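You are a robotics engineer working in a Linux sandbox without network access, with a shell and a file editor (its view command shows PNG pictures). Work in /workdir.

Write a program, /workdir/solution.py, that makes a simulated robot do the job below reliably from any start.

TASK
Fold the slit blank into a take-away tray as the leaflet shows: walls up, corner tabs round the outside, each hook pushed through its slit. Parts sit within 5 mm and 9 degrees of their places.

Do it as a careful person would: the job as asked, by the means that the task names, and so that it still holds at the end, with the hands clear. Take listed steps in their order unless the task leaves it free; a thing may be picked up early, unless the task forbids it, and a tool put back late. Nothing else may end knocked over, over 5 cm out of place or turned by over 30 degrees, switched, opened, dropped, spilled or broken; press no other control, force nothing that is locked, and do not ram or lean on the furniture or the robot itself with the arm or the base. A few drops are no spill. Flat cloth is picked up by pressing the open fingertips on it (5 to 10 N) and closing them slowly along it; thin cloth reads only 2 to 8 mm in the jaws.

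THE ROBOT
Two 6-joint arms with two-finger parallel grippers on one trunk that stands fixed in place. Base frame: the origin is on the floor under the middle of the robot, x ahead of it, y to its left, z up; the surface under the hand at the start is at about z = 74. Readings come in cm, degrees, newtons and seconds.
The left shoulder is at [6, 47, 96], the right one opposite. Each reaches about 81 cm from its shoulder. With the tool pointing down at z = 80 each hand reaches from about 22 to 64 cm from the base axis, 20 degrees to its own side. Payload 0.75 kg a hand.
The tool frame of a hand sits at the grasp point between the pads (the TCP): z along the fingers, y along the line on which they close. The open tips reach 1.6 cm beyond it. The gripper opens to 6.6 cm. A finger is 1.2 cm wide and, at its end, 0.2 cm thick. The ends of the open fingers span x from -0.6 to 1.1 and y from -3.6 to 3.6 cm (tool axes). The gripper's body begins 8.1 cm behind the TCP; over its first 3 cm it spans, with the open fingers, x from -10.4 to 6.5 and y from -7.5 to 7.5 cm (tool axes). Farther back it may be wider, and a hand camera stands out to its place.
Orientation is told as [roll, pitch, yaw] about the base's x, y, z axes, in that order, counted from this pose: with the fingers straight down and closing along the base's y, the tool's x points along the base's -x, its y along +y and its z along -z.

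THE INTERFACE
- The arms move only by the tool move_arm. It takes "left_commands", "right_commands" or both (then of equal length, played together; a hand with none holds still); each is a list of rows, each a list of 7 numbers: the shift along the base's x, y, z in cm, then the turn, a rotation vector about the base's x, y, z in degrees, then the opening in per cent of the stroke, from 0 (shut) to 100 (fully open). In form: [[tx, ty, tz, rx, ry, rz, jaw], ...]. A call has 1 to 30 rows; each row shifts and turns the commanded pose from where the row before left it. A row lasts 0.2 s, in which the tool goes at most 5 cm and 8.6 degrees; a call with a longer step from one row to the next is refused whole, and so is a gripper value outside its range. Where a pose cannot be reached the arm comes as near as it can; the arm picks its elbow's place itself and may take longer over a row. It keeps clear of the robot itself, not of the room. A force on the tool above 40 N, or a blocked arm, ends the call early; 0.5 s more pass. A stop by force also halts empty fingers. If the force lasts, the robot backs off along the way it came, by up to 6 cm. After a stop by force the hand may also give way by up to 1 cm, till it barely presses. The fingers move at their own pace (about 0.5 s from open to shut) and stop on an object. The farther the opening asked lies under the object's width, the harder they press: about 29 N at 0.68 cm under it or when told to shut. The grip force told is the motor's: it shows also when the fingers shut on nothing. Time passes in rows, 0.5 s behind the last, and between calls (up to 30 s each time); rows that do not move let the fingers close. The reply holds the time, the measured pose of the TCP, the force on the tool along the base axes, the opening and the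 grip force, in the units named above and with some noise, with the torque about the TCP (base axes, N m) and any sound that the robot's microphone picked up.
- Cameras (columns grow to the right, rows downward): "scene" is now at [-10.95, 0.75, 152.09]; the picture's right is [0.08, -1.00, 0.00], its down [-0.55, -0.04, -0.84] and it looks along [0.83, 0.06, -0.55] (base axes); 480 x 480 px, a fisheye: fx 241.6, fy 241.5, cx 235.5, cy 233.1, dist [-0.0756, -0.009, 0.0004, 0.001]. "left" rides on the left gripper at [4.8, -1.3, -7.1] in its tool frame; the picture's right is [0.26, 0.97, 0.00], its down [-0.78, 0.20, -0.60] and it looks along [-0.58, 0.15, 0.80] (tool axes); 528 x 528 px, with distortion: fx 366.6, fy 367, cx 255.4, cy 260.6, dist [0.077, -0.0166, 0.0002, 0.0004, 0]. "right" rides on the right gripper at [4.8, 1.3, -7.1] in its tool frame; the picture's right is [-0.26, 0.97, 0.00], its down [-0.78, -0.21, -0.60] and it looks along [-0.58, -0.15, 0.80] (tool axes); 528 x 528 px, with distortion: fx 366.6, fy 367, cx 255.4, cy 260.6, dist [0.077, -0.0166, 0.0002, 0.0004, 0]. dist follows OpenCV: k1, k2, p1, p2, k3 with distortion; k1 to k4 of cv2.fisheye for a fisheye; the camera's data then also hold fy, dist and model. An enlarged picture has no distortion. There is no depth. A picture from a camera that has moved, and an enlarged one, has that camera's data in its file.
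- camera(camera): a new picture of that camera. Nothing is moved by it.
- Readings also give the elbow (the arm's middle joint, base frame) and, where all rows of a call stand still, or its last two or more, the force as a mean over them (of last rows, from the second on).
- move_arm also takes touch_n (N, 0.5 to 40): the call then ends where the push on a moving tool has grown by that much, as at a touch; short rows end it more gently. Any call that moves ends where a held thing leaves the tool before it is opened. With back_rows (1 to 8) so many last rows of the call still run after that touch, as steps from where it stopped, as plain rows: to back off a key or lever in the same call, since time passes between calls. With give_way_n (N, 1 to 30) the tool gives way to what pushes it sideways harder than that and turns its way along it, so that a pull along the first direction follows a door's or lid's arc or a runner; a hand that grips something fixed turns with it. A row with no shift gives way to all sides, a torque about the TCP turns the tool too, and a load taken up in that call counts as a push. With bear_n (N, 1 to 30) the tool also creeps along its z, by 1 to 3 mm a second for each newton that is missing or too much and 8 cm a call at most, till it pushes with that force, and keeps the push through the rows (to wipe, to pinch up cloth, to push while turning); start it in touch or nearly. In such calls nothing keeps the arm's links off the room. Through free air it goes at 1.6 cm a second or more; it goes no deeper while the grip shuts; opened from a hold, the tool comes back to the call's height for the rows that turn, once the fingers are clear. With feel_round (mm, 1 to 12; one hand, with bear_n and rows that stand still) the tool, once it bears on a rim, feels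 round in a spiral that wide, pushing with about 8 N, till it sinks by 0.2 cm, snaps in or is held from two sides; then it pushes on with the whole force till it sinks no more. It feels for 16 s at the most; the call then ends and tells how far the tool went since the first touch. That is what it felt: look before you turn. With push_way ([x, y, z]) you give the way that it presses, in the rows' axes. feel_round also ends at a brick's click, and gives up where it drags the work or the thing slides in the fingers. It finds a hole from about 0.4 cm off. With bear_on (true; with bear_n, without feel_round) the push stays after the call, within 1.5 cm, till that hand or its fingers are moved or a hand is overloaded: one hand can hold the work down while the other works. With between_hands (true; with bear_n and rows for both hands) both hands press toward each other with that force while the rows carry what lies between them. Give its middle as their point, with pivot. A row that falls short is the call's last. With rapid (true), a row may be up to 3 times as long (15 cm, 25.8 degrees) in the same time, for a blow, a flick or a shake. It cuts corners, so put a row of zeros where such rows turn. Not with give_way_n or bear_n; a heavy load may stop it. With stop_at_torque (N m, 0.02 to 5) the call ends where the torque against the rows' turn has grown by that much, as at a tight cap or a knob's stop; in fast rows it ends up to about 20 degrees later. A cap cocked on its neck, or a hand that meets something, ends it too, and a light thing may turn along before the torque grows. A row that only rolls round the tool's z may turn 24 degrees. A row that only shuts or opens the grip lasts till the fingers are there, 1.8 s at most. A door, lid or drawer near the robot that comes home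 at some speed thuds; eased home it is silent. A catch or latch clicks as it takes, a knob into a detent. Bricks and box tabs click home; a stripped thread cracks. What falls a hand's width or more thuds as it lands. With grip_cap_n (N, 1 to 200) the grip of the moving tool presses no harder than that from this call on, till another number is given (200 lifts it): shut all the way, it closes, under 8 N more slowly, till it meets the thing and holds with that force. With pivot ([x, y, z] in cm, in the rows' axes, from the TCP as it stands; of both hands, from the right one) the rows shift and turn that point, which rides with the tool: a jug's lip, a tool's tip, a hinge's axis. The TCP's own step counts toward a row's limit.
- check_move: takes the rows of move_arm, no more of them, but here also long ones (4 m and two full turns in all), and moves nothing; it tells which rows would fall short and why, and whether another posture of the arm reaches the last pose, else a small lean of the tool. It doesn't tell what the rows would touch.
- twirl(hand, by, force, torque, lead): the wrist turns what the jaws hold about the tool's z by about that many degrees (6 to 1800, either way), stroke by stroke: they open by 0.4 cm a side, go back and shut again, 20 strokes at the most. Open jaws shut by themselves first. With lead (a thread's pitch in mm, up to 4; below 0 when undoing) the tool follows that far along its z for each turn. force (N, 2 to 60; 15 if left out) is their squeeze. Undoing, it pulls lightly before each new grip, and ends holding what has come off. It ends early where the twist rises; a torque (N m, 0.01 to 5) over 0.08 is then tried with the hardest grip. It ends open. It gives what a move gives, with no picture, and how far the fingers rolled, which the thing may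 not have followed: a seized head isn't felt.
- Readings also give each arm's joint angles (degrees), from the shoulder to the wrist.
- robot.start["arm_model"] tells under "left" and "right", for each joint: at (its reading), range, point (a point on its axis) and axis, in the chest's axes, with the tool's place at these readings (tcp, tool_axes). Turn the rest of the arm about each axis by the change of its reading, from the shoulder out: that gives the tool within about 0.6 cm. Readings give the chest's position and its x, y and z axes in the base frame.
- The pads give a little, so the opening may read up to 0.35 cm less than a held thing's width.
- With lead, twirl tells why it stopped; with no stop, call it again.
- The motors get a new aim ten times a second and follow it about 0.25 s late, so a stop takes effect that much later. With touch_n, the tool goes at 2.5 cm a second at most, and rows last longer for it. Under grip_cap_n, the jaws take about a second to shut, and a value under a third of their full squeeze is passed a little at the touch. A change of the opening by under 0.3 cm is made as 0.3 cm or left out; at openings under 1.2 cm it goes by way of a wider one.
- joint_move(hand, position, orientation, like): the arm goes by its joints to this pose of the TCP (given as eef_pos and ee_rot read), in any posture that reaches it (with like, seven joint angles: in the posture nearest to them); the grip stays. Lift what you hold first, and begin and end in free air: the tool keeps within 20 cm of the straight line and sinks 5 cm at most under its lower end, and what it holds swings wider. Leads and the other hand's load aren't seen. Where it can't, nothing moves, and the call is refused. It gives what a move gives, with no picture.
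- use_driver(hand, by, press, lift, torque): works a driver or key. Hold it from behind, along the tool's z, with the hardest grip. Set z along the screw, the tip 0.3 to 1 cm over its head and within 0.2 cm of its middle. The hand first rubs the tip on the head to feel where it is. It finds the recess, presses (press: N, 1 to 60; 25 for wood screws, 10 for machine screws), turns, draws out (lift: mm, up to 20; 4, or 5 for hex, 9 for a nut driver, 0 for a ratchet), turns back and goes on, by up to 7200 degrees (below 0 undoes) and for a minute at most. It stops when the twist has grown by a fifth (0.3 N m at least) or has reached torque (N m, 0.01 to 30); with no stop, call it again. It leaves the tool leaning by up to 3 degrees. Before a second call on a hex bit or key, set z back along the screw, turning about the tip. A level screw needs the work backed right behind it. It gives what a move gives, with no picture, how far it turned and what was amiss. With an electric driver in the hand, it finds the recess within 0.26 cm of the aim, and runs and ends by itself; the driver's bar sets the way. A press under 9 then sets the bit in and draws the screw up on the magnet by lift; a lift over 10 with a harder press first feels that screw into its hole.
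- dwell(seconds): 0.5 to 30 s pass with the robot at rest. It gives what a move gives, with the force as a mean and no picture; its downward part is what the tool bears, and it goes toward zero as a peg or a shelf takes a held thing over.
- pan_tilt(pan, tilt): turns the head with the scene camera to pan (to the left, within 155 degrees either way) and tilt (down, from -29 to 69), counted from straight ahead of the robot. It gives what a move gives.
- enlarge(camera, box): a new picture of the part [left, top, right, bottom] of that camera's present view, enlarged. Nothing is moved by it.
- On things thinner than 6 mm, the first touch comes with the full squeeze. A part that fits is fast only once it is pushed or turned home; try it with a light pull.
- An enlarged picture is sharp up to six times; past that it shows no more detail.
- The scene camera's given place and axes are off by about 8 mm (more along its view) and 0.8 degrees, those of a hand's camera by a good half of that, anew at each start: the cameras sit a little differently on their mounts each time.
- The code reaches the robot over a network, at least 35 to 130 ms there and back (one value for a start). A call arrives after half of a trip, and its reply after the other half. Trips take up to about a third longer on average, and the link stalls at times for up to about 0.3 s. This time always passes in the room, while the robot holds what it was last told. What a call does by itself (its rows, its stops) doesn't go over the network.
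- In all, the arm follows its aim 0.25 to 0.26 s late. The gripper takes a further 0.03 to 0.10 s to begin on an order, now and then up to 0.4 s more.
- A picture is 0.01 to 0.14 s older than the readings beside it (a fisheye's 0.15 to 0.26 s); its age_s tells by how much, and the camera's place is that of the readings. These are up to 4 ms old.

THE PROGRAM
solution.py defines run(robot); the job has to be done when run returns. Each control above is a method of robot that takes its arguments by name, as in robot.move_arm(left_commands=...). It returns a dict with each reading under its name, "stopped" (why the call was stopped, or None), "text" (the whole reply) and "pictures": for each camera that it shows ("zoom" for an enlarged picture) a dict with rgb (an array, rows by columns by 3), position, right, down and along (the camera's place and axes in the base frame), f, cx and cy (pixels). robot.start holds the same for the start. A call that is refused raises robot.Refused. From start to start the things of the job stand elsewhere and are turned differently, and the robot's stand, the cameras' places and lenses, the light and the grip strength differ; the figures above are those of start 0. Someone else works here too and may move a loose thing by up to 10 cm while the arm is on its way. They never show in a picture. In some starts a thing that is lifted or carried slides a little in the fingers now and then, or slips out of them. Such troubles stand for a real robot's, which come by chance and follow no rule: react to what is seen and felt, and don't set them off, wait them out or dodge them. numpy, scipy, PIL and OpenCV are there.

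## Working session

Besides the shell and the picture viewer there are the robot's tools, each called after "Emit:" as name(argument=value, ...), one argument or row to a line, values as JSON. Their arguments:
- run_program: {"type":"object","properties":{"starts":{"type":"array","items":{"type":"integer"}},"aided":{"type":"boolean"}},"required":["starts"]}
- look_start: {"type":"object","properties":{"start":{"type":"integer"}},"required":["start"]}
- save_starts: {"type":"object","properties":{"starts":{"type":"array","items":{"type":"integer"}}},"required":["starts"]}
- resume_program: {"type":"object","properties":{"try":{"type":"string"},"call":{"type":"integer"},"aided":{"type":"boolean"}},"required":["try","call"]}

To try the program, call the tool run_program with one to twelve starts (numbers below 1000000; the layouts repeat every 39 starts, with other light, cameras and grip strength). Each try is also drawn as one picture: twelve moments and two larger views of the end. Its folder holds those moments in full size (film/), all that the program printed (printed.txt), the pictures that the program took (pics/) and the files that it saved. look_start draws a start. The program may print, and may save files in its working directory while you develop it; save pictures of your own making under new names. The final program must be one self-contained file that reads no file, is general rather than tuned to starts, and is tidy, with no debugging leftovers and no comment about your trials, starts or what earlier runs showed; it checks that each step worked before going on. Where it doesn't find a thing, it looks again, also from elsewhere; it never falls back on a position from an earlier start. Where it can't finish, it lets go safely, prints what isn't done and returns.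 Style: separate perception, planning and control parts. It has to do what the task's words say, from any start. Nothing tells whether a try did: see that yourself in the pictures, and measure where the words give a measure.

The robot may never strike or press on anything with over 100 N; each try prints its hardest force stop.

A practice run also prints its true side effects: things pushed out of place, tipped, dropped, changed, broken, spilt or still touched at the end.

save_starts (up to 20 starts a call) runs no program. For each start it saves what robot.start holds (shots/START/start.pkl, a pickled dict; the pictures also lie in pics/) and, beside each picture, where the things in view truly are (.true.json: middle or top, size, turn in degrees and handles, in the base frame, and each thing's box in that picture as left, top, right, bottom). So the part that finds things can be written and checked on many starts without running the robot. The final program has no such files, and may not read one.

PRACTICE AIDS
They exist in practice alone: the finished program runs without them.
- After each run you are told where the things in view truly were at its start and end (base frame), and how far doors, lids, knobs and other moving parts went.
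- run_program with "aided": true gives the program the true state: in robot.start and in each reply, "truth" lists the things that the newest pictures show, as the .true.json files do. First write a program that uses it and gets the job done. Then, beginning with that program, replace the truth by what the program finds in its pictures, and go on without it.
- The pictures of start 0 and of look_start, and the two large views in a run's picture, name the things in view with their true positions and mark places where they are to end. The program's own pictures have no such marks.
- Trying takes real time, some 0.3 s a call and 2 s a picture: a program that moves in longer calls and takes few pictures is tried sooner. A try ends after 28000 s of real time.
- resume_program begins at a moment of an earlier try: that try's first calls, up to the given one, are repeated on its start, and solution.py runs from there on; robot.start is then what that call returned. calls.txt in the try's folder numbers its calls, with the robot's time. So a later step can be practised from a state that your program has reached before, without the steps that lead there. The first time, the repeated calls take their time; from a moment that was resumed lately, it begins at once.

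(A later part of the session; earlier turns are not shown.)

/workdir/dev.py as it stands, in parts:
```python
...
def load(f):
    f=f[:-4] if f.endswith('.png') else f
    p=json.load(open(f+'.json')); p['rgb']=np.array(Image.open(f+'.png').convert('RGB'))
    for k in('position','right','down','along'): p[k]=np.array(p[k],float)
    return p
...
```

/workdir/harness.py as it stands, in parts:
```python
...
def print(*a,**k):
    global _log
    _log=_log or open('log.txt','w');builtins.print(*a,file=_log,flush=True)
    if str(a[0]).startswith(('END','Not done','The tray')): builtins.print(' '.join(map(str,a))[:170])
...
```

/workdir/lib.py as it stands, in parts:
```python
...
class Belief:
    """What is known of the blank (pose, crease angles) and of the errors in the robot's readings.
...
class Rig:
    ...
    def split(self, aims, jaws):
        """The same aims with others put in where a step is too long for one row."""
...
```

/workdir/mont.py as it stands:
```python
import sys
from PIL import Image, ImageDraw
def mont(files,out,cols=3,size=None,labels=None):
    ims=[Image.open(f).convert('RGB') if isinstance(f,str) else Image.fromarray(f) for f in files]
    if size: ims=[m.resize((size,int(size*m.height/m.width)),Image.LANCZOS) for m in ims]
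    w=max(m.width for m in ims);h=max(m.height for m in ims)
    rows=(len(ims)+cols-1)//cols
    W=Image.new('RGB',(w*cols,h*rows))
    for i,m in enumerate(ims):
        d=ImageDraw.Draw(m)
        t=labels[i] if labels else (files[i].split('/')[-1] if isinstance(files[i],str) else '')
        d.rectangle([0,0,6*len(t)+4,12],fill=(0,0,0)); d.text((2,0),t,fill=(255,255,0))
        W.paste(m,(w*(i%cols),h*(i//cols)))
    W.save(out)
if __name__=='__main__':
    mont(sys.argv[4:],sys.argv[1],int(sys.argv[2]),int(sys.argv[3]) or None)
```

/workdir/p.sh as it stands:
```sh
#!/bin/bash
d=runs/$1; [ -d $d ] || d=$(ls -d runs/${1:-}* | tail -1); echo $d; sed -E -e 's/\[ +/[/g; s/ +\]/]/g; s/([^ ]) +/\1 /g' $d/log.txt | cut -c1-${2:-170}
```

```bash
cd /workdir && cat > solution.py <<'E'
def run(robot):
    r=robot.start
    print([l for l in r['text'].split('\n') if l.startswith('right')])
E
python3 - <<'E'
import pickle,numpy as np
np.set_printoptions(precision=2,suppress=True)
from lib import *
for c in (180,215):
    st,table,true,start=pickle.load(open('/workdir/runs/064_start47/ck%d.pkl'%c,'rb'))
    print({k:v for k,v in st[-1].items() if k in('joints','aim','goal','load')}, st[4]['x'][Belief.ERRORS['right']])
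print(start['arm_model']['right']['range'])
E
```

```text
{'joints': array([ 27.73,  -9.74, 127.49,   0.08,  58.26,  63.63]), 'goal': array([ 26.17,  -6.71, 131.1 ,   0.  ,  55.61,  62.06]), 'aim': array([ 26.51,  -8.26, 130.55,  -0.09,  56.27,  62.68]), 'load': array([0., 0., 0., 0., 0., 0.])} [ 0.03 -0.49  0.72  0.77  0.16  0.41]
{'joints': array([  45.98,   70.62,   17.12,    8.51,   90.47, -125.19]), 'goal': array([  45.97,   70.66,   17.22,    8.54,   90.46, -125.2 ]), 'aim': array([  45.95,   70.09,   17.84,    8.69,   90.05, -125.34]), 'load': array([0., 0., 0., 0., 0., 0.])} [-0.35 -1.02  1.    1.29  0.39 -0.47]
[[-175.0, 175.0], [-104.0, 70.0], [0.0, 0.0], [2.0, 178.0], [-175.0, 175.0], [-105.0, 126.0], [-175.0, 175.0]]
```

Emit:
resume_program(
  try="064_start47",
  call=207,
)

```text
start 47: the program ran to its end; ended at 304 s after 0 calls; force stops 0; side effects: none; picture: runs/069_start47/film.png
truly, at the start (base frame, cm): slit tray blank middle [42.9, 13.2, 74.1], turned -101.0 degrees; slit tray blank left end wall middle [46.1, 29.9, 74.1], turned to 0.0 degrees (shut 90.0, open 0.0); slit tray blank front left corner tab middle [33.4, 32.2, 74.1], turned to 0.0 degrees (shut 90.0, open 0.0); slit tray blank back left hook middle [59.2, 29.5, 74.1], turned to 0.0 degrees (shut 90.0, open 0.0); slit tray blank back left corner tab middle [58.8, 27.3, 74.1], turned to 0.0 degrees (shut 90.0, open 0.0); slit tray blank right end wall middle [39.7, -3.4, 74.1], turned to 0.0 degrees (shut 90.0, open 0.0); slit tray blank front right corner tab middle [27.0, -0.8, 74.1], turned to 0.0 degrees (shut 90.0, open 0.0); slit tray blank front side wall middle [30.4, 15.7, 74.1], turned to 0.0 degrees (shut 90.0, open 0.0); slit tray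 blank back side wall middle [55.5, 10.8, 74.1], turned to 0.0 degrees (shut 90.0, open 0.0); slit tray blank back right corner tab middle [52.4, -5.7, 74.1], turned to 0.0 degrees (shut 90.0, open 0.0); slit tray blank back right hook middle [52.0, -7.9, 74.1], turned to 0.0 degrees (shut 90.0, open 0.0); tray leaflet middle [73.5, 4.9, 87.3], turned -95.0 degrees
truly, at the end (base frame, cm): slit tray blank middle [43.0, 12.2, 74.1], turned -101.0 degrees; slit tray blank right end wall middle [39.9, -4.4, 74.7], turned to 17.3 degrees (shut 90.0, open 0.0); slit tray blank front left corner tab middle [33.4, 31.1, 74.1], turned to 1.0 degrees (shut 90.0, open 0.0); slit tray blank front left hook middle [33.8, 33.2, 74.2], turned to -0.0 degrees (shut 90.0, open 0.0); slit tray blank left end wall middle [46.1, 28.8, 74.1], turned to 0.3 degrees (shut 90.0, open 0.0); slit tray blank front side wall middle [30.4, 14.5, 74.1], turned to 0.3 degrees (shut 90.0, open 0.0); slit tray blank back side wall middle [55.6, 9.8, 74.1], turned to 0.3 degrees (shut 90.0, open 0.0); slit tray blank front right corner tab middle [27.2, -1.9, 74.6], turned to 18.7 degrees (shut 90.0, open 0.0); slit tray blank front right hook middle [26.9, -4.0, 75.3], turned to 1.4 degrees (shut 90.0, open 0.0); tray leaflet middle [73.5, 4.9, 87.3], turned -95.0 degrees
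truly, parts that move: slit tray blank left end wall turns from 90 (shut) to 0 (open) degrees: 0 at the start, -2.3 to 4 on the way, 0.3 at the end; slit tray blank front left corner tab turns from 90 (shut) to 0 (open) degrees: 0 at the start, 0 to 1 on the way, 1 at the end; slit tray blank back left hook turns from 90 (shut) to 0 (open) degrees: 0 at the start, 0 to 0 on the way, 0 at the end; slit tray blank back left corner tab turns from 90 (shut) to 0 (open) degrees: 0 at the start, 0 to 0 on the way, 0 at the end; slit tray blank right end wall turns from 90 (shut) to 0 (open) degrees: 0 at the start, 0 to 37.7 on the way, 17.3 at the end; slit tray blank front right corner tab turns from 90 (shut) to 0 (open) degrees: 0 at the start, 0 to 40.2 on the way, 18.7 at the end; slit tray blank front side wall turns from 90 (shut) to 0 (open) degrees: 0 at the start, 0 to 0.3 on the way, 0.3 at the end; slit tray blank back side wall turns from 90 (shut) to 0 (open) degrees: 0 at the start, 0 to 0.3 on the way, 0.3 at the end
['right_eef_pos: [45.13, -2.45, 78.43]', 'right_ee_rot: [-7.4, -6.3, 171.6]', 'right_wrist_force: [-13.7, -12.9, 1.7]', 'right_torque: [0.18, -0.08, -0.04]', 'right_opening: 0.0', 'right_gripper_force: 16.4', 'right_joint angles: [45.5, 61.6, 0.0, 41.7, 9.7, 74.6, -128.1]', 'right_elbow: [26.49, -26.08, 105.01]', "right joints allow a turn about the tool's z of: [300.0, -40.0]"]
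```

```bash
cd /workdir && cat > solution.py <<'E'
def run(robot):
    def p(t,r):
        print(t,r['time'],r['right_eef_pos'],r['right_wrist_force'],r['left_eef_pos'],r['left_opening'],r.get('stopped'));return r
    p('start',robot.start)
    print(robot.check_move(right_commands=[[0,0,0,0,0,0,0]])['text'])
    for k in range(3):
        r=p('left',robot.move_arm(left_commands=[[0,0.4,0.6,0,0,0,0]]*25))
        if r['stopped']: break
    p('dwell',robot.dwell(seconds=0.5))
    p('zero',robot.move_arm(right_commands=[[0,0,0,0,0,0,0]]))
    p('up',robot.move_arm(right_commands=[[0,0,1,0,0,0,0]]*5))
E
```

```text
(no output)
```

Emit:
resume_program(
  try="064_start47",
  call=93,
)

```text
start 47: the program ran to its end; ended at 137 s after 5 calls; force stops 0; side effects: none; picture: runs/070_start47/film.png
truly, at the start (base frame, cm): slit tray blank middle [42.9, 13.2, 74.1], turned -101.0 degrees; slit tray blank left end wall middle [46.1, 29.9, 74.1], turned to 0.0 degrees (shut 90.0, open 0.0); slit tray blank front left corner tab middle [33.4, 32.2, 74.1], turned to 0.0 degrees (shut 90.0, open 0.0); slit tray blank back left hook middle [59.2, 29.5, 74.1], turned to 0.0 degrees (shut 90.0, open 0.0); slit tray blank back left corner tab middle [58.8, 27.3, 74.1], turned to 0.0 degrees (shut 90.0, open 0.0); slit tray blank right end wall middle [39.7, -3.4, 74.1], turned to 0.0 degrees (shut 90.0, open 0.0); slit tray blank front right corner tab middle [27.0, -0.8, 74.1], turned to 0.0 degrees (shut 90.0, open 0.0); slit tray blank front side wall middle [30.4, 15.7, 74.1], turned to 0.0 degrees (shut 90.0, open 0.0); slit tray blank back side wall middle [55.5, 10.8, 74.1], turned to 0.0 degrees (shut 90.0, open 0.0); slit tray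 blank back right corner tab middle [52.4, -5.7, 74.1], turned to 0.0 degrees (shut 90.0, open 0.0); slit tray blank back right hook middle [52.0, -7.9, 74.1], turned to 0.0 degrees (shut 90.0, open 0.0); tray leaflet middle [73.5, 4.9, 87.3], turned -95.0 degrees
truly, at the end (base frame, cm): slit tray blank middle [43.1, 12.7, 74.1], turned -102.0 degrees; slit tray blank front left hook middle [34.5, 34.0, 74.1], turned to -0.0 degrees (shut 90.0, open 0.0); slit tray blank front left corner tab middle [34.0, 31.8, 74.1], turned to 0.0 degrees (shut 90.0, open 0.0); slit tray blank right end wall middle [39.5, -3.9, 74.1], turned to -0.0 degrees (shut 90.0, open 0.0); slit tray blank left end wall middle [46.6, 29.2, 74.1], turned to 0.0 degrees (shut 90.0, open 0.0); slit tray blank front right corner tab middle [26.9, -1.1, 74.1], turned to 0.6 degrees (shut 90.0, open 0.0); slit tray blank front right hook middle [26.5, -3.2, 74.1], turned to -0.0 degrees (shut 90.0, open 0.0); slit tray blank front side wall middle [30.6, 15.4, 74.1], turned to 0.0 degrees (shut 90.0, open 0.0); slit tray blank back side wall middle [55.6, 10.0, 74.1], turned to 0.0 degrees (shut 90.0, open 0.0); tray leaflet middle [73.5, 4.9, 87.3], turned -95.0 degrees
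truly, parts that move: slit tray blank left end wall turns from 90 (shut) to 0 (open) degrees: 0 at the start, 0 to 0 on the way, 0 at the end; slit tray blank front left corner tab turns from 90 (shut) to 0 (open) degrees: 0 at the start, 0 to 0 on the way, 0 at the end; slit tray blank back left hook turns from 90 (shut) to 0 (open) degrees: 0 at the start, 0 to 0 on the way, 0 at the end; slit tray blank back left corner tab turns from 90 (shut) to 0 (open) degrees: 0 at the start, 0 to 0 on the way, 0 at the end; slit tray blank right end wall turns from 90 (shut) to 0 (open) degrees: 0 at the start, 0 to 0 on the way, -0 at the end; slit tray blank front right corner tab turns from 90 (shut) to 0 (open) degrees: 0 at the start, 0 to 0.6 on the way, 0.6 at the end; slit tray blank front side wall turns from 90 (shut) to 0 (open) degrees: 0 at the start, 0 to 0 on the way, 0 at the end; slit tray blank back side wall turns from 90 (shut) to 0 (open) degrees: 0 at the start, 0 to 0 on the way, 0 at the end
start 131.2 [39.51, -3.07, 75.6] [2.0, 3.4, 22.1] [37.82, 31.27, 75.63] 2.81 None
every row is in reach
left 133.3 [39.51, -3.03, 75.61] [-2.1, -2.3, 3.8] [37.65, 33.02, 77.59] 1.4 stopped in row 5 (left hand): the held thing left the tool; the commanded pose is now the measured one
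dwell 134.3 [39.51, -3.03, 75.61] [-0.7, -2.0, 3.5] [37.56, 33.0, 77.61] 0.0 None
zero 135.1 [39.51, -3.03, 75.61] [-0.6, -1.3, 4.3] [37.56, 33.0, 77.61] 0.0 None
up 136.7 [39.26, -3.38, 79.21] [0.0, 1.1, -7.0] [37.56, 33.0, 77.61] 0.0 None
```

```bash
cd /workdir && ./p.sh 064_start63 130 | grep -E ' S |slide' | sed -E 's/ E\+=.*//; s/ E-=.*//' | sed -n '1,4p;26,60p'; d=runs/064_start63; e=runs/064_start40; python3 mont.py m0.png 4 400 $d/v000.jpg $d/v008.jpg $d/v009.jpg $d/v044.jpg $d/v127.jpg $e/v020.jpg $e/v021.jpg $e/v022.jpg
```

```text
    v0 S 750/760 m52 at [42. 1.6 -90.3] err [-3.3 0.8 -0.3] leaf [73.8 15.5 -88.6] 
== [6] slide 2 [42. -10. -84.]
    v3 S 708/739 m79 at [41.8 -9.1 -85.2] err [-3.2 0.7 -1.2] leaf [-2.2 0.3 -2.2] 
    v8 S 680/751 m115 at [41.3 -10. -87.6] err [-2.8 0.5 -0.6] leaf [-2. 0.3 -2.2]
    v72 S 578/661 m0 at [48.1 1.6 -96.3] err [-1.7 0.6 -0.3] leaf [-1.2 0.6 -1.6]
    v77 S 498/568 m0 at [48.5 1.6 -96.] err [-1.7 0.5 0.] leaf [-1.2 0.3 -1.6]
    v89 S 455/523 m0 at [48.8 1.2 -96.7] err [-1.7 0.5 -0.7] leaf [-1. 0.3 -2.2]
== [803] slide 2 [38. -4. -96.]
    v92 S 431/534 m823 at [39.1 -3.6 -97.] err [-1.7 0.6 0.] leaf [-1. 0.6 -0.4]
    v101 S 386/524 m780 at [38.3 -3.1 -97.9] err [-1.6 0.6 0.1] leaf [-1. 0.6 0.2]
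    v106 S 346/442 m566 at [37.5 -2.3 -101.4] err [-1.6 0.6 -0.4] leaf [-1. 0.6 0.2]
== [950] slide 2 [38. 6. -90.]
    v109 S 333/445 m138 at [38.1 5.6 -91.2] err [-1.6 0.7 -0.2] leaf [-1. 0.6 -1.6]
== [985] slide 2 [48. 6. -96.]
    v112 S 440/466 m0 at [47.5 6.1 -95.1] err [-1.4 0.6 -0.1] leaf [-1. 0.8 0.2]
== [1019] slide 2 [38. 8. -96.]
    v115 S 326/435 m173 at [38.5 8. -96.8] err [-1.5 0.6 0.2] leaf [-0.7 0.6 0.2]
== [1053] slide 2 [47. 4. -108.]
    v118 S 333/433 m206 at [37.4 8.2 -96.3] err [-1.4 0.6 -0.3] leaf [-1. 0.6 -1.]
== [1075] slide 2 [47. 4. -108.]
    v121 S 437/460 m1 at [46.5 4. -106.2] err [-1.3 0.6 -0.2] leaf [-0.7 0.6 -1.6]
== [1110] slide 2 [38. 8. -96.]
    v124 S 321/444 m213 at [38.5 7.8 -98.] err [-1.3 0.6 -0.] leaf [-0.7 0.6 -1.6]
== [1144] slide 2 [47. 4. -108.]
    v127 S 435/458 m1 at [46.6 4.1 -106.2] err [-1.2 0.6 -0.2] leaf [-0.7 0.8 0.2]
```

View /workdir/m0.png

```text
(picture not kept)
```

```bash
cd /workdir && cat src/d_fit.py
```

```text
# ---------------------------------------------------------------- perception: the blank's pose and folds

class Outline:
    """Points on the blank's cut edges and creases."""

    def __init__(self):
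        points, normals, owner, crease = [], [], [], []
        for index, panel in enumerate(PANELS.values()):
            for edge in panel.cut + ([panel.root] if panel.parent else []):
                a, b = edge
                length = np.linalg.norm(b - a)
                count = int(max(3, length / (0.16 if length < 3.5 else 0.4)))
                margin = min(0.25, 0.13 / length)
                for share in np.linspace(margin, 1 - margin, count):
                    points.append([*(a + share * (b - a)), CARD / 2])
                    normals.append([(b - a)[1] / length, -(b - a)[0] / length, 0])
                    owner.append(index)
                    crease.append(edge is panel.root)
        self.points, self.normals, self.owner, self.crease = map(np.array, (points, normals, owner, crease))

    @staticmethod
    def placed(frames, points, owner):
        T = np.array(list(frames.values()))[owner]
        return np.einsum("nij,nj->ni", T[:, :3, :3], points) + T[:, :3, 3]

    @staticmethod
    def turned(frames, vectors, owner):
        return np.einsum("nij,nj->ni", np.array(list(frames.values()))[owner, :3, :3], vectors)

    @staticmethod
    def first_hit(frames, eye, targets, skip):
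        """For rays from the eye through the targets: at what share of the way they first meet another panel."""
        nearest = np.full(len(targets), np.inf)
        for index, (name, panel) in enumerate(PANELS.items()):
            back = inverse(frames[name])
            start = apply(back, eye)
            ray = apply(back, targets) - start
            share = (CARD / 2 - start[2]) / np.where(np.abs(ray[:, 2]) < 1e-9, 1e-9, ray[:, 2])
            spot = start[:2] + share[:, None] * ray[:, :2]
            crossings = np.zeros(len(targets), int)
            for ring in panel.rings:
                a, b = ring[:, None], np.roll(ring, -1, axis=0)[:, None]
                spans = (a[..., 1] > spot[:, 1]) != (b[..., 1] > spot[:, 1])
                rise = np.where(spans, b[..., 1] - a[..., 1], 1)
                crossings += (spans & (spot[:, 0] < a[..., 0] + (spot[:, 1] - a[..., 1]) / rise
                                       * (b[..., 0] - a[..., 0]))).sum(axis=0)
            hit = (crossings % 2 == 1) & (share > 0) & (skip != index)
            nearest[hit] = np.minimum(nearest, share)[hit]
        return nearest


OUTLINE = Outline()


class Belief:
    """What is known of the blank (pose, crease angles) and of the errors in the robot's readings.

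    One Gaussian over all of it; each picture narrows it by fitting the blank's outline.
    """
    PLACE, ANGLES = np.array([0, 1, 5]), np.arange(6, 18)
    ERRORS = {"left": np.arange(18, 24), "right": np.arange(24, 30), "scene": np.arange(30, 36)}
    JOINT_DOUBT = vec(0.6, 0.8, 0.8, 1.5, 1.5, 2.5)
    SCENE_DOUBT = vec(0.6, 0.6, 0.8, 0.6, 0.6, 0.6)

    def __init__(self, kinematics):
        self.kinematics = kinematics
        self.mounts, self.tints = {}, {}
        self.x = np.r_[0, 0, TABLE, 0, 0, -90, np.zeros(30)]
        self.P = np.diag(np.r_[30, 30, 0.1, 0.02, 0.02, 90, np.full(12, 0.3),
                               self.JOINT_DOUBT, self.JOINT_DOUBT, self.SCENE_DOUBT]**2)

    def copy(self):
        twin = Belief(self.kinematics)
        twin.mounts, twin.tints, twin.x, twin.P = self.mounts, self.tints, self.x.copy(), self.P.copy()
        return twin

    def blank(self, x=None):
        x = self.x if x is None else x
        return pose(from_rotvec((x[3], x[4], 0)) @ turn(UP, x[5]), x[:3])

    def place(self):
        return self.x[self.PLACE]

    def index(self, flap):
        return self.ANGLES[FLAPS.index(flap)]

    def angles(self):
        return dict(zip(FLAPS, self.x[self.ANGLES]))

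    def frames(self, x=None):
        x = self.x if x is None else x
        T = self.blank(x)
        return {name: T @ frame for name, frame in fold(x[self.ANGLES]).items()}

    def tool(self, hand, joints, x=None):
        x = self.x if x is None else x
        return self.kinematics[hand].forward(joints + x[self.ERRORS[hand]])

    def camera(self, source, picture, joints=None, x=None):
        x = self.x if x is None else x
        if source == "scene":
            return nudged(picture.pose, x[self.ERRORS["scene"]])
        return self.tool(source, joints[source], x) @ self.mounts[source]

    def loosen(self, indices, doubt):
        self.P[indices, indices] += np.square(doubt)

    def loosen_hand(self, hand, joints, share):
        """The errors of an arm's readings change as it moves."""
        back = np.linalg.pinv(self.kinematics[hand].jacobian(joints), 0.02)
        errors = self.ERRORS[hand]
        self.P[np.ix_(errors, errors)] += back @ np.diag((share * vec(0.3, 0.3, 0.3, 1, 1, 1))**2) @ back.T

    def forget(self, indices, values, doubt):
        self.x[indices] = values
        self.P[indices, :] = 0
        self.P[:, indices] = 0
        self.P[indices, indices] = np.square(doubt)

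    def expect(self, flap, angle, doubt):
        self.forget([self.index(flap)], angle, doubt)

    def observe(self, forecast, measured, doubt):
        """Takes in measurements, given how they follow from the state."""
        expected = forecast(self.x)
        J = np.column_stack([(forecast(self.x + step) - expected) / 0.01 for step in 0.01 * np.eye(len(self.x))])
        gain = self.P @ J.T @ np.linalg.inv(J @ self.P @ J.T + doubt**2 * np.eye(len(J)))
        self.x, self.P = self.x + gain @ (measured - expected), self.P - gain @ J @ self.P

    def feel(self, hand, joints, flap):
        """Takes in that a flap lies between the shut fingertips."""
        line = TIP + np.outer((-2, 2), (1, 0, 0))
        self.observe(lambda x: apply(inverse(self.frames(x)[flap]) @ self.tool(hand, joints, x), line)[:, 2], CARD / 2, 0.08)


class View:
    """A picture, sorted into card, table and what is left out: the robot, the leaflet and any further shapes."""
    PLATE = np.array([(x, y, z) for x, z in ((PLATE_FRONT, PLATE_BOTTOM), (PLATE_FRONT, PLATE_TOP), (-5, PLATE_TOP))
                      for y in (0, 4)], float)

    def __init__(self, belief, picture, source, joints, openings, leaflet=None, shapes=()):
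        self.picture, self.source, self.joints = picture, source, joints
        self.back = inverse(belief.camera(source, picture, joints))
        self.hidden = np.zeros(picture.grey.shape, np.uint8)
        tools = {hand: belief.tool(hand, joints[hand]) for hand in HANDS}
        for hand, tool in tools.items():
            self.hide_hand(hand, tool, openings[hand])
        for y in range(-56, 56, 4):
            self.hide(self.PLATE + vec(0, y, 0))
        for shape in shapes:
            self.hide(shape)
        if leaflet is not None:
            face = apply(on_table(leaflet), leaflet_points(np.linspace(-1, 1, 9), np.linspace(0, 1, 6))).reshape(9, 6, 3)
            for i, j in np.ndindex(8, 5):
                self.hide(face[i:i + 2, j:j + 2].reshape(4, 3))
        self.hidden = cv2.dilate(self.hidden, np.ones((5, 5) if source == "scene" else (13, 13), np.uint8))
        if source == "scene":
            grey_spots = [(x, y, PLATE_TOP) for x in (8, 12, 14, 15.5) for y in range(-30, 31, 3)]
        else:
            grey_spots = apply(tools[source], [finger_section(openings[source], side, height)[:2].mean(axis=0)
                                               for side in (1, -1) for height in np.linspace(1.2, 3, 15)])
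        uv = self.pixels(grey_spots)
        uv = uv[picture.inside(uv)]
        tint = cv2.GaussianBlur(picture.brown, (0, 0), 1.0)
        if len(uv) >= 20:
            belief.tints[source] = np.clip(np.median(sample(tint, uv)), -0.05, 0.04)
        tint -= belief.tints.get(source, 0.0)
        self.card, self.table = (tint > 0.05) & (self.hidden == 0), (tint < -0.04) & (self.hidden == 0)

    def pixels(self, points):
        return self.picture.pixels(apply(self.back, points))

    def fill(self, mask, points):
        X = apply(self.back, points)
        if (X[:, 2] > np.hypot(X[:, 0], X[:, 1]) / 2).any():
            cv2.fillConvexPoly(mask, cv2.convexHull(np.rint(self.picture.pixels(X)).astype(np.int32)), 1)

    def hide(self, points):
        self.fill(self.hidden, points)

    def hide_hand(self, hand, tool, opening):
        slack = 0 if hand == self.source else 0.5
        around = np.array([(i, j, k) for i in (1, -1) for j in (1, -1) for k in (1, -1)])
        for side in (1, -1):
            finger = np.vstack([finger_section(opening, side, height) for height in (0, 2, 4, 5.5, 6.5)])
            self.hide(apply(tool, (finger[:, None] + slack * around).reshape(-1, 3)))
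        if hand != self.source:
            for ball in hand_balls(hand, opening):
                self.hide(apply(tool, ball[:3] + (ball[3] + slack) * around))


class EdgeFit:
    """A belief fitted to one view: the state, how many of its edges were found, and how many pixels gainsay it."""
    RANGES = {"end": (0, 128), "side": (0, 96), "tab": (-16, 96), "hook": (-8, 128)}

    def __init__(self, belief, view):
        self.belief, self.view, self.picture = belief, view, view.picture
        self.free = np.r_[0:18, belief.ERRORS[view.source]]
        self.x, self.P, self.count, self.shown = belief.x, belief.P, 0, 0
        self.refine(*self.rough(belief.x.copy()))
        self.card, self.table = self.evidence()
        self.mismatch = self.gainsaying(self.silhouette(self.x, PANELS))

    def camera(self, x):
        return self.belief.camera(self.view.source, self.picture, self.view.joints, x)

    def project(self, x, points, owner):
        return self.picture.pixels(apply(inverse(self.camera(x)), OUTLINE.placed(self.belief.frames(x), points, owner)))

    def edges(self, x, border=4):
        """The outline's points that stand against the table: place on their panels, pixels and pixel normals."""
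        frames, camera = self.belief.frames(x), self.camera(x)
        eye, back = camera[:3, 3], inverse(camera)
        world = OUTLINE.placed(frames, OUTLINE.points, OUTLINE.owner)
        keep = self.picture.inside(self.picture.pixels(apply(back, world)), border)
        keep &= ~OUTLINE.crease | (np.r_[0, x[Belief.ANGLES]][OUTLINE.owner] > 15)
        world, points, owner = world[keep], OUTLINE.points[keep], OUTLINE.owner[keep]
        outward = OUTLINE.turned(frames, OUTLINE.normals[keep], owner)
        face = OUTLINE.turned(frames, np.tile(UP, (len(owner), 1)), owner)
        tangent = np.cross(face, outward)
        ray = world - eye
        ray /= np.linalg.norm(ray, axis=1)[:, None]
        across = np.cross(tangent, ray)
        length = np.linalg.norm(across, axis=1)
        across *= (np.sign((across * outward).sum(axis=1)) / (length + 1e-9))[:, None]
        rim = np.sign((across * face).sum(axis=1))
        cut_seen = (outward * ray).sum(axis=1) < 0
        points = points + np.outer(rim * np.where(cut_seen, 0.3, 0.5) * CARD, UP)
        world = OUTLINE.placed(frames, points, owner)
        good = length > 0.3
        for offset, beyond in ((-0.08, 0.998), (0.1, np.inf), (0.2, np.inf)):
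            share = OUTLINE.first_hit(frames, eye, world + offset * across, owner)
            good &= (share >= beyond) | (OUTLINE.crease[keep] & (offset < 0) & (share > 0.97))
        uv = self.picture.pixels(apply(back, world))
        along = self.picture.pixels(apply(back, world + 0.01 * tangent)) - uv
        out = self.picture.pixels(apply(back, world + 0.01 * across)) - uv
        normal = np.c_[-along[:, 1], along[:, 0]] / (np.linalg.norm(along, axis=1)[:, None] + 1e-9)
        normal *= np.sign((normal * out).sum(axis=1))[:, None]
        return points[good], owner[good], uv[good], normal[good]

    def jacobian(self, x, points, owner, uv):
        J = np.zeros((len(uv), 2, len(x)))
        for k in self.free:
            moved = x.copy()
            moved[k] += 0.01
            J[:, :, k] = (self.project(moved, points, owner) - uv) / 0.01
        return J

    def rough(self, x):
        """A search through the belief's range for the state whose outline has card inside and table outside."""
        rng = np.random.default_rng(0)
        points, owner, uv, normal = self.edges(x, border=-30)
        if len(uv) < 10:
            return x, 4.0
        J = self.jacobian(x, points, owner, uv)
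        root = np.linalg.cholesky(self.belief.P + 1e-10 * np.eye(len(x)))
        _, size, ways = np.linalg.svd((J @ root).reshape(-1, len(x)), full_matrices=False)
        size = size / np.sqrt(len(uv))
        ways = ways[:max(1, int((size > 0.7).sum()))]
        moves = (J @ root @ ways.T).astype(np.float32)
        mean, spread, width = np.zeros(len(ways)), np.eye(len(ways)) * 1.4, size[0]
        for _ in range(10):
            blur = float(np.clip(width / 3, 1.5, 10))
            smooth = cv2.GaussianBlur(self.picture.brown, (0, 0), blur)
            shown = cv2.GaussianBlur(self.view.hidden.astype(np.float32), (0, 0), blur / 2) < 0.2
            gx, gy = (np.pad(-blur * np.gradient(smooth, axis=a)[1:-1, 1:-1], 1) * shown for a in (1, 0))
            tries = mean + rng.standard_normal((900, len(ways))) @ spread.T
            at = np.rint(uv[:, :, None] + moves @ tries.T.astype(np.float32))
            at = np.clip(at, 0, self.picture.size - 1).astype(int)
            step = gx[at[:, 1], at[:, 0]] * normal[:, :1] + gy[at[:, 1], at[:, 0]] * normal[:, 1:]
            score = np.clip(step / 0.08, -1, 1).sum(axis=0) - 0.5 * (tries**2).sum(axis=1)
            best = tries[np.argsort(-score)[:50]]
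            mean = best.mean(axis=0)
            spread = np.linalg.cholesky(1.3 * np.atleast_2d(np.cov(best.T)) + 1e-8 * np.eye(len(ways)))
            width = np.sqrt(np.square(moves @ spread).sum() / len(uv))
            if width < 2.5:
                break
        return x + root @ ways.T @ mean, width

    def match(self, uv, normal, reach):
        """Offset along each normal to the nearest step from card to table, and whether there is one."""
        colour, offsets = steps_along(self.picture.brown, uv, normal, reach)
        score = colour / 0.035
        offset, _ = best_step(np.minimum(score, 3 + 0.3 * score) * np.exp(-0.5 * (offsets / reach)**2), offsets)
        height = score[np.arange(len(uv)), np.abs(offsets - offset[:, None]).argmin(axis=1)]
        spot = uv + offset[:, None] * normal
        return offset, (height > 1) & (sample(self.view.hidden, spot) == 0) & self.picture.inside(spot)

    def refine(self, x, width):
        information = np.linalg.inv(self.belief.P)
        for reach in (np.clip(3 * width, 10, 20), 8, 6, 4, 3, 3):
            points, owner, uv, normal = self.edges(x)
            if len(uv) < 10:
                return
            shown = sample(self.view.hidden, uv) == 0
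            offset, found = self.match(uv, normal, reach)
            J = np.einsum("nik,ni->nk", self.jacobian(x, points, owner, uv), normal)
            change = np.zeros(len(x))
            for _ in range(6):
                weight = (found & shown) / 2.0**2 / (1 + ((offset - J @ change) / (reach / 3))**2)
                H = (J.T * weight) @ J + information
                change = np.linalg.solve(H, (J.T * weight) @ offset - information @ (x - self.belief.x))
            x = x + change
        P = np.linalg.inv(H)
        self.x, self.P = x, (P + P.T) / 2
        self.count = int((found & shown & (np.abs(offset - J @ change) < 2)).sum())
        self.shown = int(shown.sum())

    def evidence(self):
        """Sure card that hangs together with the blank, and sure table where the blank could be, at half size."""
        near = np.zeros_like(self.view.hidden)
        blank = inverse(self.view.back) @ inverse(self.camera(self.x)) @ self.belief.blank(self.x)
        block = np.array([(i, j, k) for i in (0, 5.2) for j in (0, 5.3) for k in (0, 4)])
        for i, j in np.ndindex(8, 6):
            self.view.fill(near, apply(blank, block + vec(5.2 * (i - 4), 5.3 * (j - 3), 0)))
        lit = self.picture.grey > 0.3 * np.percentile(self.picture.grey[::4, ::4], 80)
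        card, table = (cv2.erode(kind * near, np.ones((5, 5), np.uint8))[::2, ::2].copy()
                       for kind in (self.view.card & lit, self.view.table))
        patches = cv2.connectedComponents(card)[1]
        return card * np.isin(patches, patches[self.silhouette(self.x, PANELS) > 0]), table

    def silhouette(self, x, names):
        mask = np.zeros(self.view.hidden[::2, ::2].shape, np.uint8)
        frames, back = self.belief.frames(x), inverse(self.camera(x))
        for name in names:
            T = back @ frames[name]
            rims = [self.picture.pixels(apply(T, rim + np.linspace(-0.5, 0.5, 5)[:, None, None] * CARD * UP))
                    for rim in PANELS[name].rims]
            for layer in zip(*rims):
                cv2.fillPoly(mask, [np.rint(4 * rim).astype(np.int32) for rim in layer], 1, shift=3)
        return mask

    def gainsaying(self, mask):
        return cv2.countNonZero(mask & self.table) + cv2.countNonZero(self.card & ~mask)

    def wrong_flap(self):
        """The flap that at another angle would explain the picture much better, and that angle; else None."""
        best, found = 0.8 * self.mismatch - 25, None
        for flap in FLAPS:
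            family = [flap]
            for name in FLAPS:
                if PANELS[name].parent in family:
                    family.append(name)
            rest = self.silhouette(self.x, [name for name in PANELS if name not in family]) if best > 0 else None
            x = self.x.copy()
            for angle in ramp(*self.RANGES[flap[0]], 4) if best > 0 else ():
                x[self.belief.index(flap)] = angle
                mismatch = self.gainsaying(rest | self.silhouette(x, family))
                mismatch += 0.2 * abs(angle - self.x[self.belief.index(flap)])
                if mismatch < best:
                    best, found = mismatch, (flap, angle)
        return found

    def good(self):
        return (self.count > max(80, 0.85 * self.shown)
                or self.count > 0.6 * self.shown - 12 and self.mismatch < 150 + 2 * self.count)


def fit_blank(belief, view):
    """The best fit to a view; flaps that it gainsays are sought through their whole range."""
    best = EdgeFit(belief, view)
    for _ in range(4):
        wrong = best.wrong_flap()
        if wrong is None:
            break
        trial = best.belief.copy()
        trial.expect(*wrong, 5)
        fit = EdgeFit(trial, view)
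        if fit.mismatch >= best.mismatch or fit.shown - fit.count > best.shown - best.count + 10:
            break
        best = fit
    return best
```

```bash
cd /workdir && cat src/e_room.py; cat refit.py; ./p.sh 064_start63 200 | grep -E 'v(92|101|106|109|115|118|124) '; d=runs/064_start63; python3 mont.py m0.png 3 520 $d/v092.jpg $d/v109.jpg $d/v117.jpg
```

```text
# ---------------------------------------------------------------- perception: the table from the head camera

LEAFLET_WIDTH, LEAFLET_DEPTH, LEAFLET_HEIGHT = 42.0, 19.3, 26.5


def leaflet_points(across, up):
    """A grid on the leaflet's face, across from -1 to 1 and up from 0 to 1; y points away from the reader."""
    return np.array([(a * LEAFLET_WIDTH / 2, (h - 1) * LEAFLET_DEPTH / 2, h * LEAFLET_HEIGHT) for a in across for h in up])


def look_up(image, view, places, points):
    """The image's values at these points of a thing, for each of its places; zero outside the picture."""
    uv = np.clip(np.rint(view.pixels(apply(on_table(places), points))).astype(int) + 1, 0, len(image) + 1)
    return np.pad(image, 1)[uv[..., 1], uv[..., 0]]


def narrow_down(score, place):
    """Climbs from a place (x, y, heading) to the best one nearby, in ever smaller steps."""
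    for step in (1.0, 0.5, 0.25):
        places = place + grid(*[np.arange(-3, 4)] * 3) * vec(1, 1, 2.5) * step
        scores = score(places, step)
        place = places[scores >= scores.max() - 1e-4].mean(axis=0)
    return scores.max(), place


def seek(score, places, least, last_seen):
    """The likely places of a thing, best first; where it was last seen counts for a little more."""
    scores = np.concatenate([score(part, 2.0) for part in np.array_split(places, len(places) // 4000 + 1)])
    results = []
    for _ in range(5):
        start = places[scores.argmax()]
        results.append(narrow_down(score, start))
        scores[(np.abs(places - start) < (5, 5, 15)).all(axis=1)] = -np.inf
    if last_seen is not None:
        value, place = narrow_down(score, last_seen)
        results.append((1.05 * value, place))
    found = []
    for value, place in sorted(results, key=lambda result: -result[0]):
        if value > least and not any((np.abs(place - better) < (2, 2, 6)).all() for better in found):
            found.append(place)
    return found


def leaflet_score(view):
    """Rates places of the leaflet by how its rim steps from white paper down to what lies around."""
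    shade = np.log(view.picture.grey + 10)
    shown = (view.hidden == 0).astype(np.float32)
    paper = shown * ~view.table * (1 - 0.7 * view.card)

    def score(places, step):
        count = 5 if step > 1 else 12
        rims = []
        for inset in (0.8 * step + 0.12, -0.8 * step - 0.12):
            a, h = 1 - 2 * inset / LEAFLET_WIDTH, inset / LEAFLET_HEIGHT
            rims.append(np.vstack([leaflet_points(np.linspace(-0.9, 0.9, 2 * count), [h]),
                                   leaflet_points(np.linspace(-0.9, 0.9, count), [1 - h]),
                                   leaflet_points([-a, a], np.linspace(0.08, 0.9, count))]))
        inner, outer = (look_up(shade, view, places, rim) for rim in rims)
        weight = look_up(paper, view, places, rims[0]) * look_up(shown, view, places, rims[1])
        return (np.tanh((inner - outer) / 0.35) * weight).mean(axis=1)

    return score


def find_leaflet(view, last_seen):
    """Likely places (x, y, heading) of the leaflet."""
    places = grid(np.arange(44, 90, 2.0), np.arange(-50, 51, 2.0), np.arange(-150, -29, 6.0))
    return seek(leaflet_score(view), places, 0.18, last_seen)


def find_blank(view, belief):
    """Places (x, y, heading) at which the blank, folded as believed, covers most card and least table."""
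    frames = fold(belief.x[belief.ANGLES])
    points = np.vstack([apply(frames[name], panel.patches) for name, panel in PANELS.items()])
    faces = np.array([frames[name][:3, 2] * panel.patch_area for name, panel in PANELS.items() for _ in panel.patches])
    image = cv2.GaussianBlur(view.card.astype(np.float32) - view.table, (0, 0), 1.5)

    def score(places, step):
        some, T = slice(None, None, 3 if step > 1 else 1), on_table(places)
        areas = np.abs(np.einsum("nji,nj->ni", T[:, :3, :3], view.picture.pose[:3, 3] - T[:, :3, 3]) @ faces[some].T)
        return np.average(look_up(image, view, places, points[some]), axis=1, weights=areas)

    heading = belief.place()[2]
    places = grid(np.arange(16, 62, 3.0), np.arange(-42, 43, 3.0), heading + np.arange(-90, 90, 10.0))
    return seek(score, places, 0.15, belief.place())


def find_table(view):
    """Points that span the part of the table top that is seen."""
    xs, ys = np.arange(15.0, 75), np.arange(-55.0, 56)
    points = grid(xs, ys, [0])
    top = look_up(view.table, view, [(0, 0, 0)], points).reshape(len(xs), len(ys)).astype(np.uint8)
    return points[cv2.morphologyEx(top, cv2.MORPH_OPEN, np.ones((3, 3), np.uint8)).ravel() > 0, :2]


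def sight_plate(belief, picture):
    """Corrects the head camera's pose by the front edge of the robot's own plate."""
    points = np.array([(PLATE_FRONT, y, PLATE_TOP) for y in np.arange(-30, 31, 2.0)])

    def pixels(x):
        return picture.pixels(apply(inverse(belief.camera("scene", picture, x=x)), points))

    uv = pixels(belief.x)
    reach = 3 * picture.focal[1] / np.linalg.norm(picture.pose[:3, 3] - points.mean(axis=0))
    offset, height = best_step(*steps_along(np.log(picture.grey + 10), uv, np.tile(vec(0, 1), (len(uv), 1)), reach))
    good = (height > 0.15) & picture.inside(uv + np.outer(offset, (0, 1)))
    if good.sum() < 8:
        return
    good &= np.abs(offset - np.median(offset[good])) < reach / 6
    belief.observe(lambda x: pixels(x)[good, 1], uv[good, 1] + offset[good], reach / 6)


class Room:
    """What bounds the work: the robot's plate, the leaflet and the rim of the table."""
    PLATE_GAP, LEAFLET_GAP = vec(0.7, 0.3), 1.2
    UNSEEN, TRUST = 25.5, 5.0       # up to here the plate hides the table, which is trusted to go on so far

    def __init__(self):
        self.leaflet, self.table = None, None

    def extend_table(self, points):
        known = [] if self.table is None else [self.table.points[self.table.vertices]]
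        self.table = ConvexHull(np.vstack(known + [points[:, :2]]))

    def table_margin(self, points, trusting=False):
        """How far points lie inside the table's rim."""
        sides, hidden = self.table.equations, (self.table.points[self.table.simplices, 0] < self.UNSEEN).all(axis=1)
        return (trusting * self.TRUST * hidden - points[..., :2] @ sides[:, :2].T - sides[:, 2]).min(axis=-1)

    def beyond_table(self, middle):
        """Squares in the table's plane, round about this point, that lie beyond its rim."""
        if self.table is None:
            return []
        spots = middle + grid(np.arange(-30, 30.1, 1.5), np.arange(-30, 30.1, 1.5), [0])
        return spots[self.table_margin(spots, trusting=True) < -0.5, None] + grid((-0.75, 0.75), (-0.75, 0.75), [0])

    def clearance(self, points, light=False):
        """How far points keep beyond the gaps; for light card, a want of room at the leaflet counts less."""
        ahead = points[..., 0] - PLATE_FRONT - self.PLATE_GAP[0]
        beyond = np.maximum(points[..., 2] - PLATE_TOP, PLATE_BOTTOM - 0.7 - points[..., 2]) - self.PLATE_GAP[1]
        clear = np.where((ahead > 0) & (beyond > 0), np.hypot(ahead, beyond), np.maximum(ahead, beyond))
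        if self.leaflet is None:
            return clear
        x, y, z = np.moveaxis(apply(inverse(on_table(self.leaflet)), points), -1, 0)
        slope = arctan(LEAFLET_DEPTH / 2, LEAFLET_HEIGHT)
        before = z * sin(slope) - (y + LEAFLET_DEPTH / 2) * cos(slope)
        outside = np.maximum(before, np.maximum(np.abs(x) - LEAFLET_WIDTH / 2, z - LEAFLET_HEIGHT) - 1)
        outside -= self.LEAFLET_GAP
        return np.minimum(clear, np.maximum(outside, outside / 6) if light else outside)
"""refit.py RUN v [v...]: refit saved looks offline; m0.png shows overlays with classes"""
import sys,os,pickle,glob,builtins
os.environ['OMP_NUM_THREADS']='1'
exec(open('lib.py').read());_plain=fit_blank;exec(open('harness.py').read());print=builtins.print;fit_blank=_plain
from dev import load
from mont import mont
st=pickle.load(open('shots/0/start.pkl','rb'));K={h:Kinematics(st,h) for h in HANDS}
def picfile(run,call):
    calls=[int(l.split()[0]) for l in open(run+'/calls.txt') if 'camera' in l or 'enlarge' in l]
    pics=sorted(glob.glob(run+'/pics/*.png'),key=lambda f:int(os.path.basename(f).split('_')[0]))
    return pics[calls.index(call)-len(calls)]
def case(f):
    d=pickle.load(open(f,'rb'));B=Belief(K);B.x,B.P,B.mounts,B.tints=d['x'],d['P'],d['mounts'],d['tints']
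    p=Picture(load(picfile(os.path.dirname(f),d['call'])))
    return d,B,View(B,p,d['source'],d['joints'],d['openings'],d['leaflet'],d.get('shapes',()))
def classes(f):
    im=overlay(f);m=f.silhouette(f.x,PANELS);up=lambda a:cv2.resize(a,im.shape[:2],interpolation=0)>0
    im[up(m&f.table)]=(0,0,255);im[up(f.card&~m&1)]=(255,160,0);return im
if __name__=='__main__':
    ims=[];lab=[]
    for a in sys.argv[1:]:
        if '_' in a: run=sorted(glob.glob('runs/%s'%a.replace('_','_start')))[0];continue
        d,B,v=case('%s/f%03d.pkl'%(run,int(a)));f=fit_blank(B,v);sd=np.sqrt(np.diag(f.P))
        print(a,f.good(),f.count,f.shown,f.mismatch,'tint %.3f'%B.tints[d['source']],' '.join('%s=%.0f>%.0f~%.0f/%.0f'%(SHORT[k],B.x[i],f.x[i],sd[i],d['true'].get(k,np.nan)) for k in FLAPS for i in [B.index(k)] if abs(f.x[i]-B.x[i])>1 or abs(f.x[i]-d['new'].get(k,f.x[i]))>3))
        ims.append(classes(f));lab.append(a)
    mont(ims,'m0.png',min(len(ims),4 if len(ims)>3 else 3),400 if len(ims)>3 else 500,lab)
    v92 S 431/534 m823 at [39.1 -3.6 -97.] err [-1.7 0.6 0.] leaf [-1. 0.6 -0.4] E+=89/89 E-=89/89 S+=52/50 S-=89/91 T++=33/33 T+-=89/90 T-+=31/30 T--=89/90 H+-=91/91 H--=93/92
    v101 S 386/524 m780 at [38.3 -3.1 -97.9] err [-1.6 0.6 0.1] leaf [-1. 0.6 0.2] E+=89/89 E-=89/89 S+=52/53 S-=90/91 T++=33/33 T+-=89/90 T-+=32/31 T--=89/90 H+-=91/91 H-+=96/93 H--=93/92
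    v106 S 346/442 m566 at [37.5 -2.3 -101.4] err [-1.6 0.6 -0.4] leaf [-1. 0.6 0.2] E+=89/89 E-=87/89 S+=91/91 S-=89/91 T++=33/33 T+-=89/90 T-+=89/90 T--=89/90 H+-=91/91 H-+=96/93 H--=93/92
    v109 S 333/445 m138 at [38.1 5.6 -91.2] err [-1.6 0.7 -0.2] leaf [-1. 0.6 -1.6] E+=89/89 E-=88/89 S+=91/91 S-=43/90 T++=33/33 T+-=90/90 T-+=90/90 T--=89/90 H+-=91/91 H-+=96/93 H--=93/92
    v115 S 326/435 m173 at [38.5 8. -96.8] err [-1.5 0.6 0.2] leaf [-0.7 0.6 0.2] E+=88/89 E-=86/89 S+=91/91 S-=0/90? T++=33/33 T+-=89/90 T-+=90/90 T--=89/89 H+-=91/91 H-+=96/93 H--=93/92
    v118 S 333/433 m206 at [37.4 8.2 -96.3] err [-1.4 0.6 -0.3] leaf [-1. 0.6 -1.] E+=89/89 E-=85/89 S+=91/91 S-=-2/90 T++=33/33 T+-=89/90 T-+=90/90 T--=89/89 H+-=91/91 H-+=96/93 H--=93/92
    v124 S 321/444 m213 at [38.5 7.8 -98.] err [-1.3 0.6 -0.] leaf [-0.7 0.6 -1.6] E+=88/89 E-=87/89 S+=91/91 S-=0/90? T++=33/33 T+-=89/89 T-+=90/90 T--=89/89 H+-=91/91 H-+=96/93 H--=93/92
```

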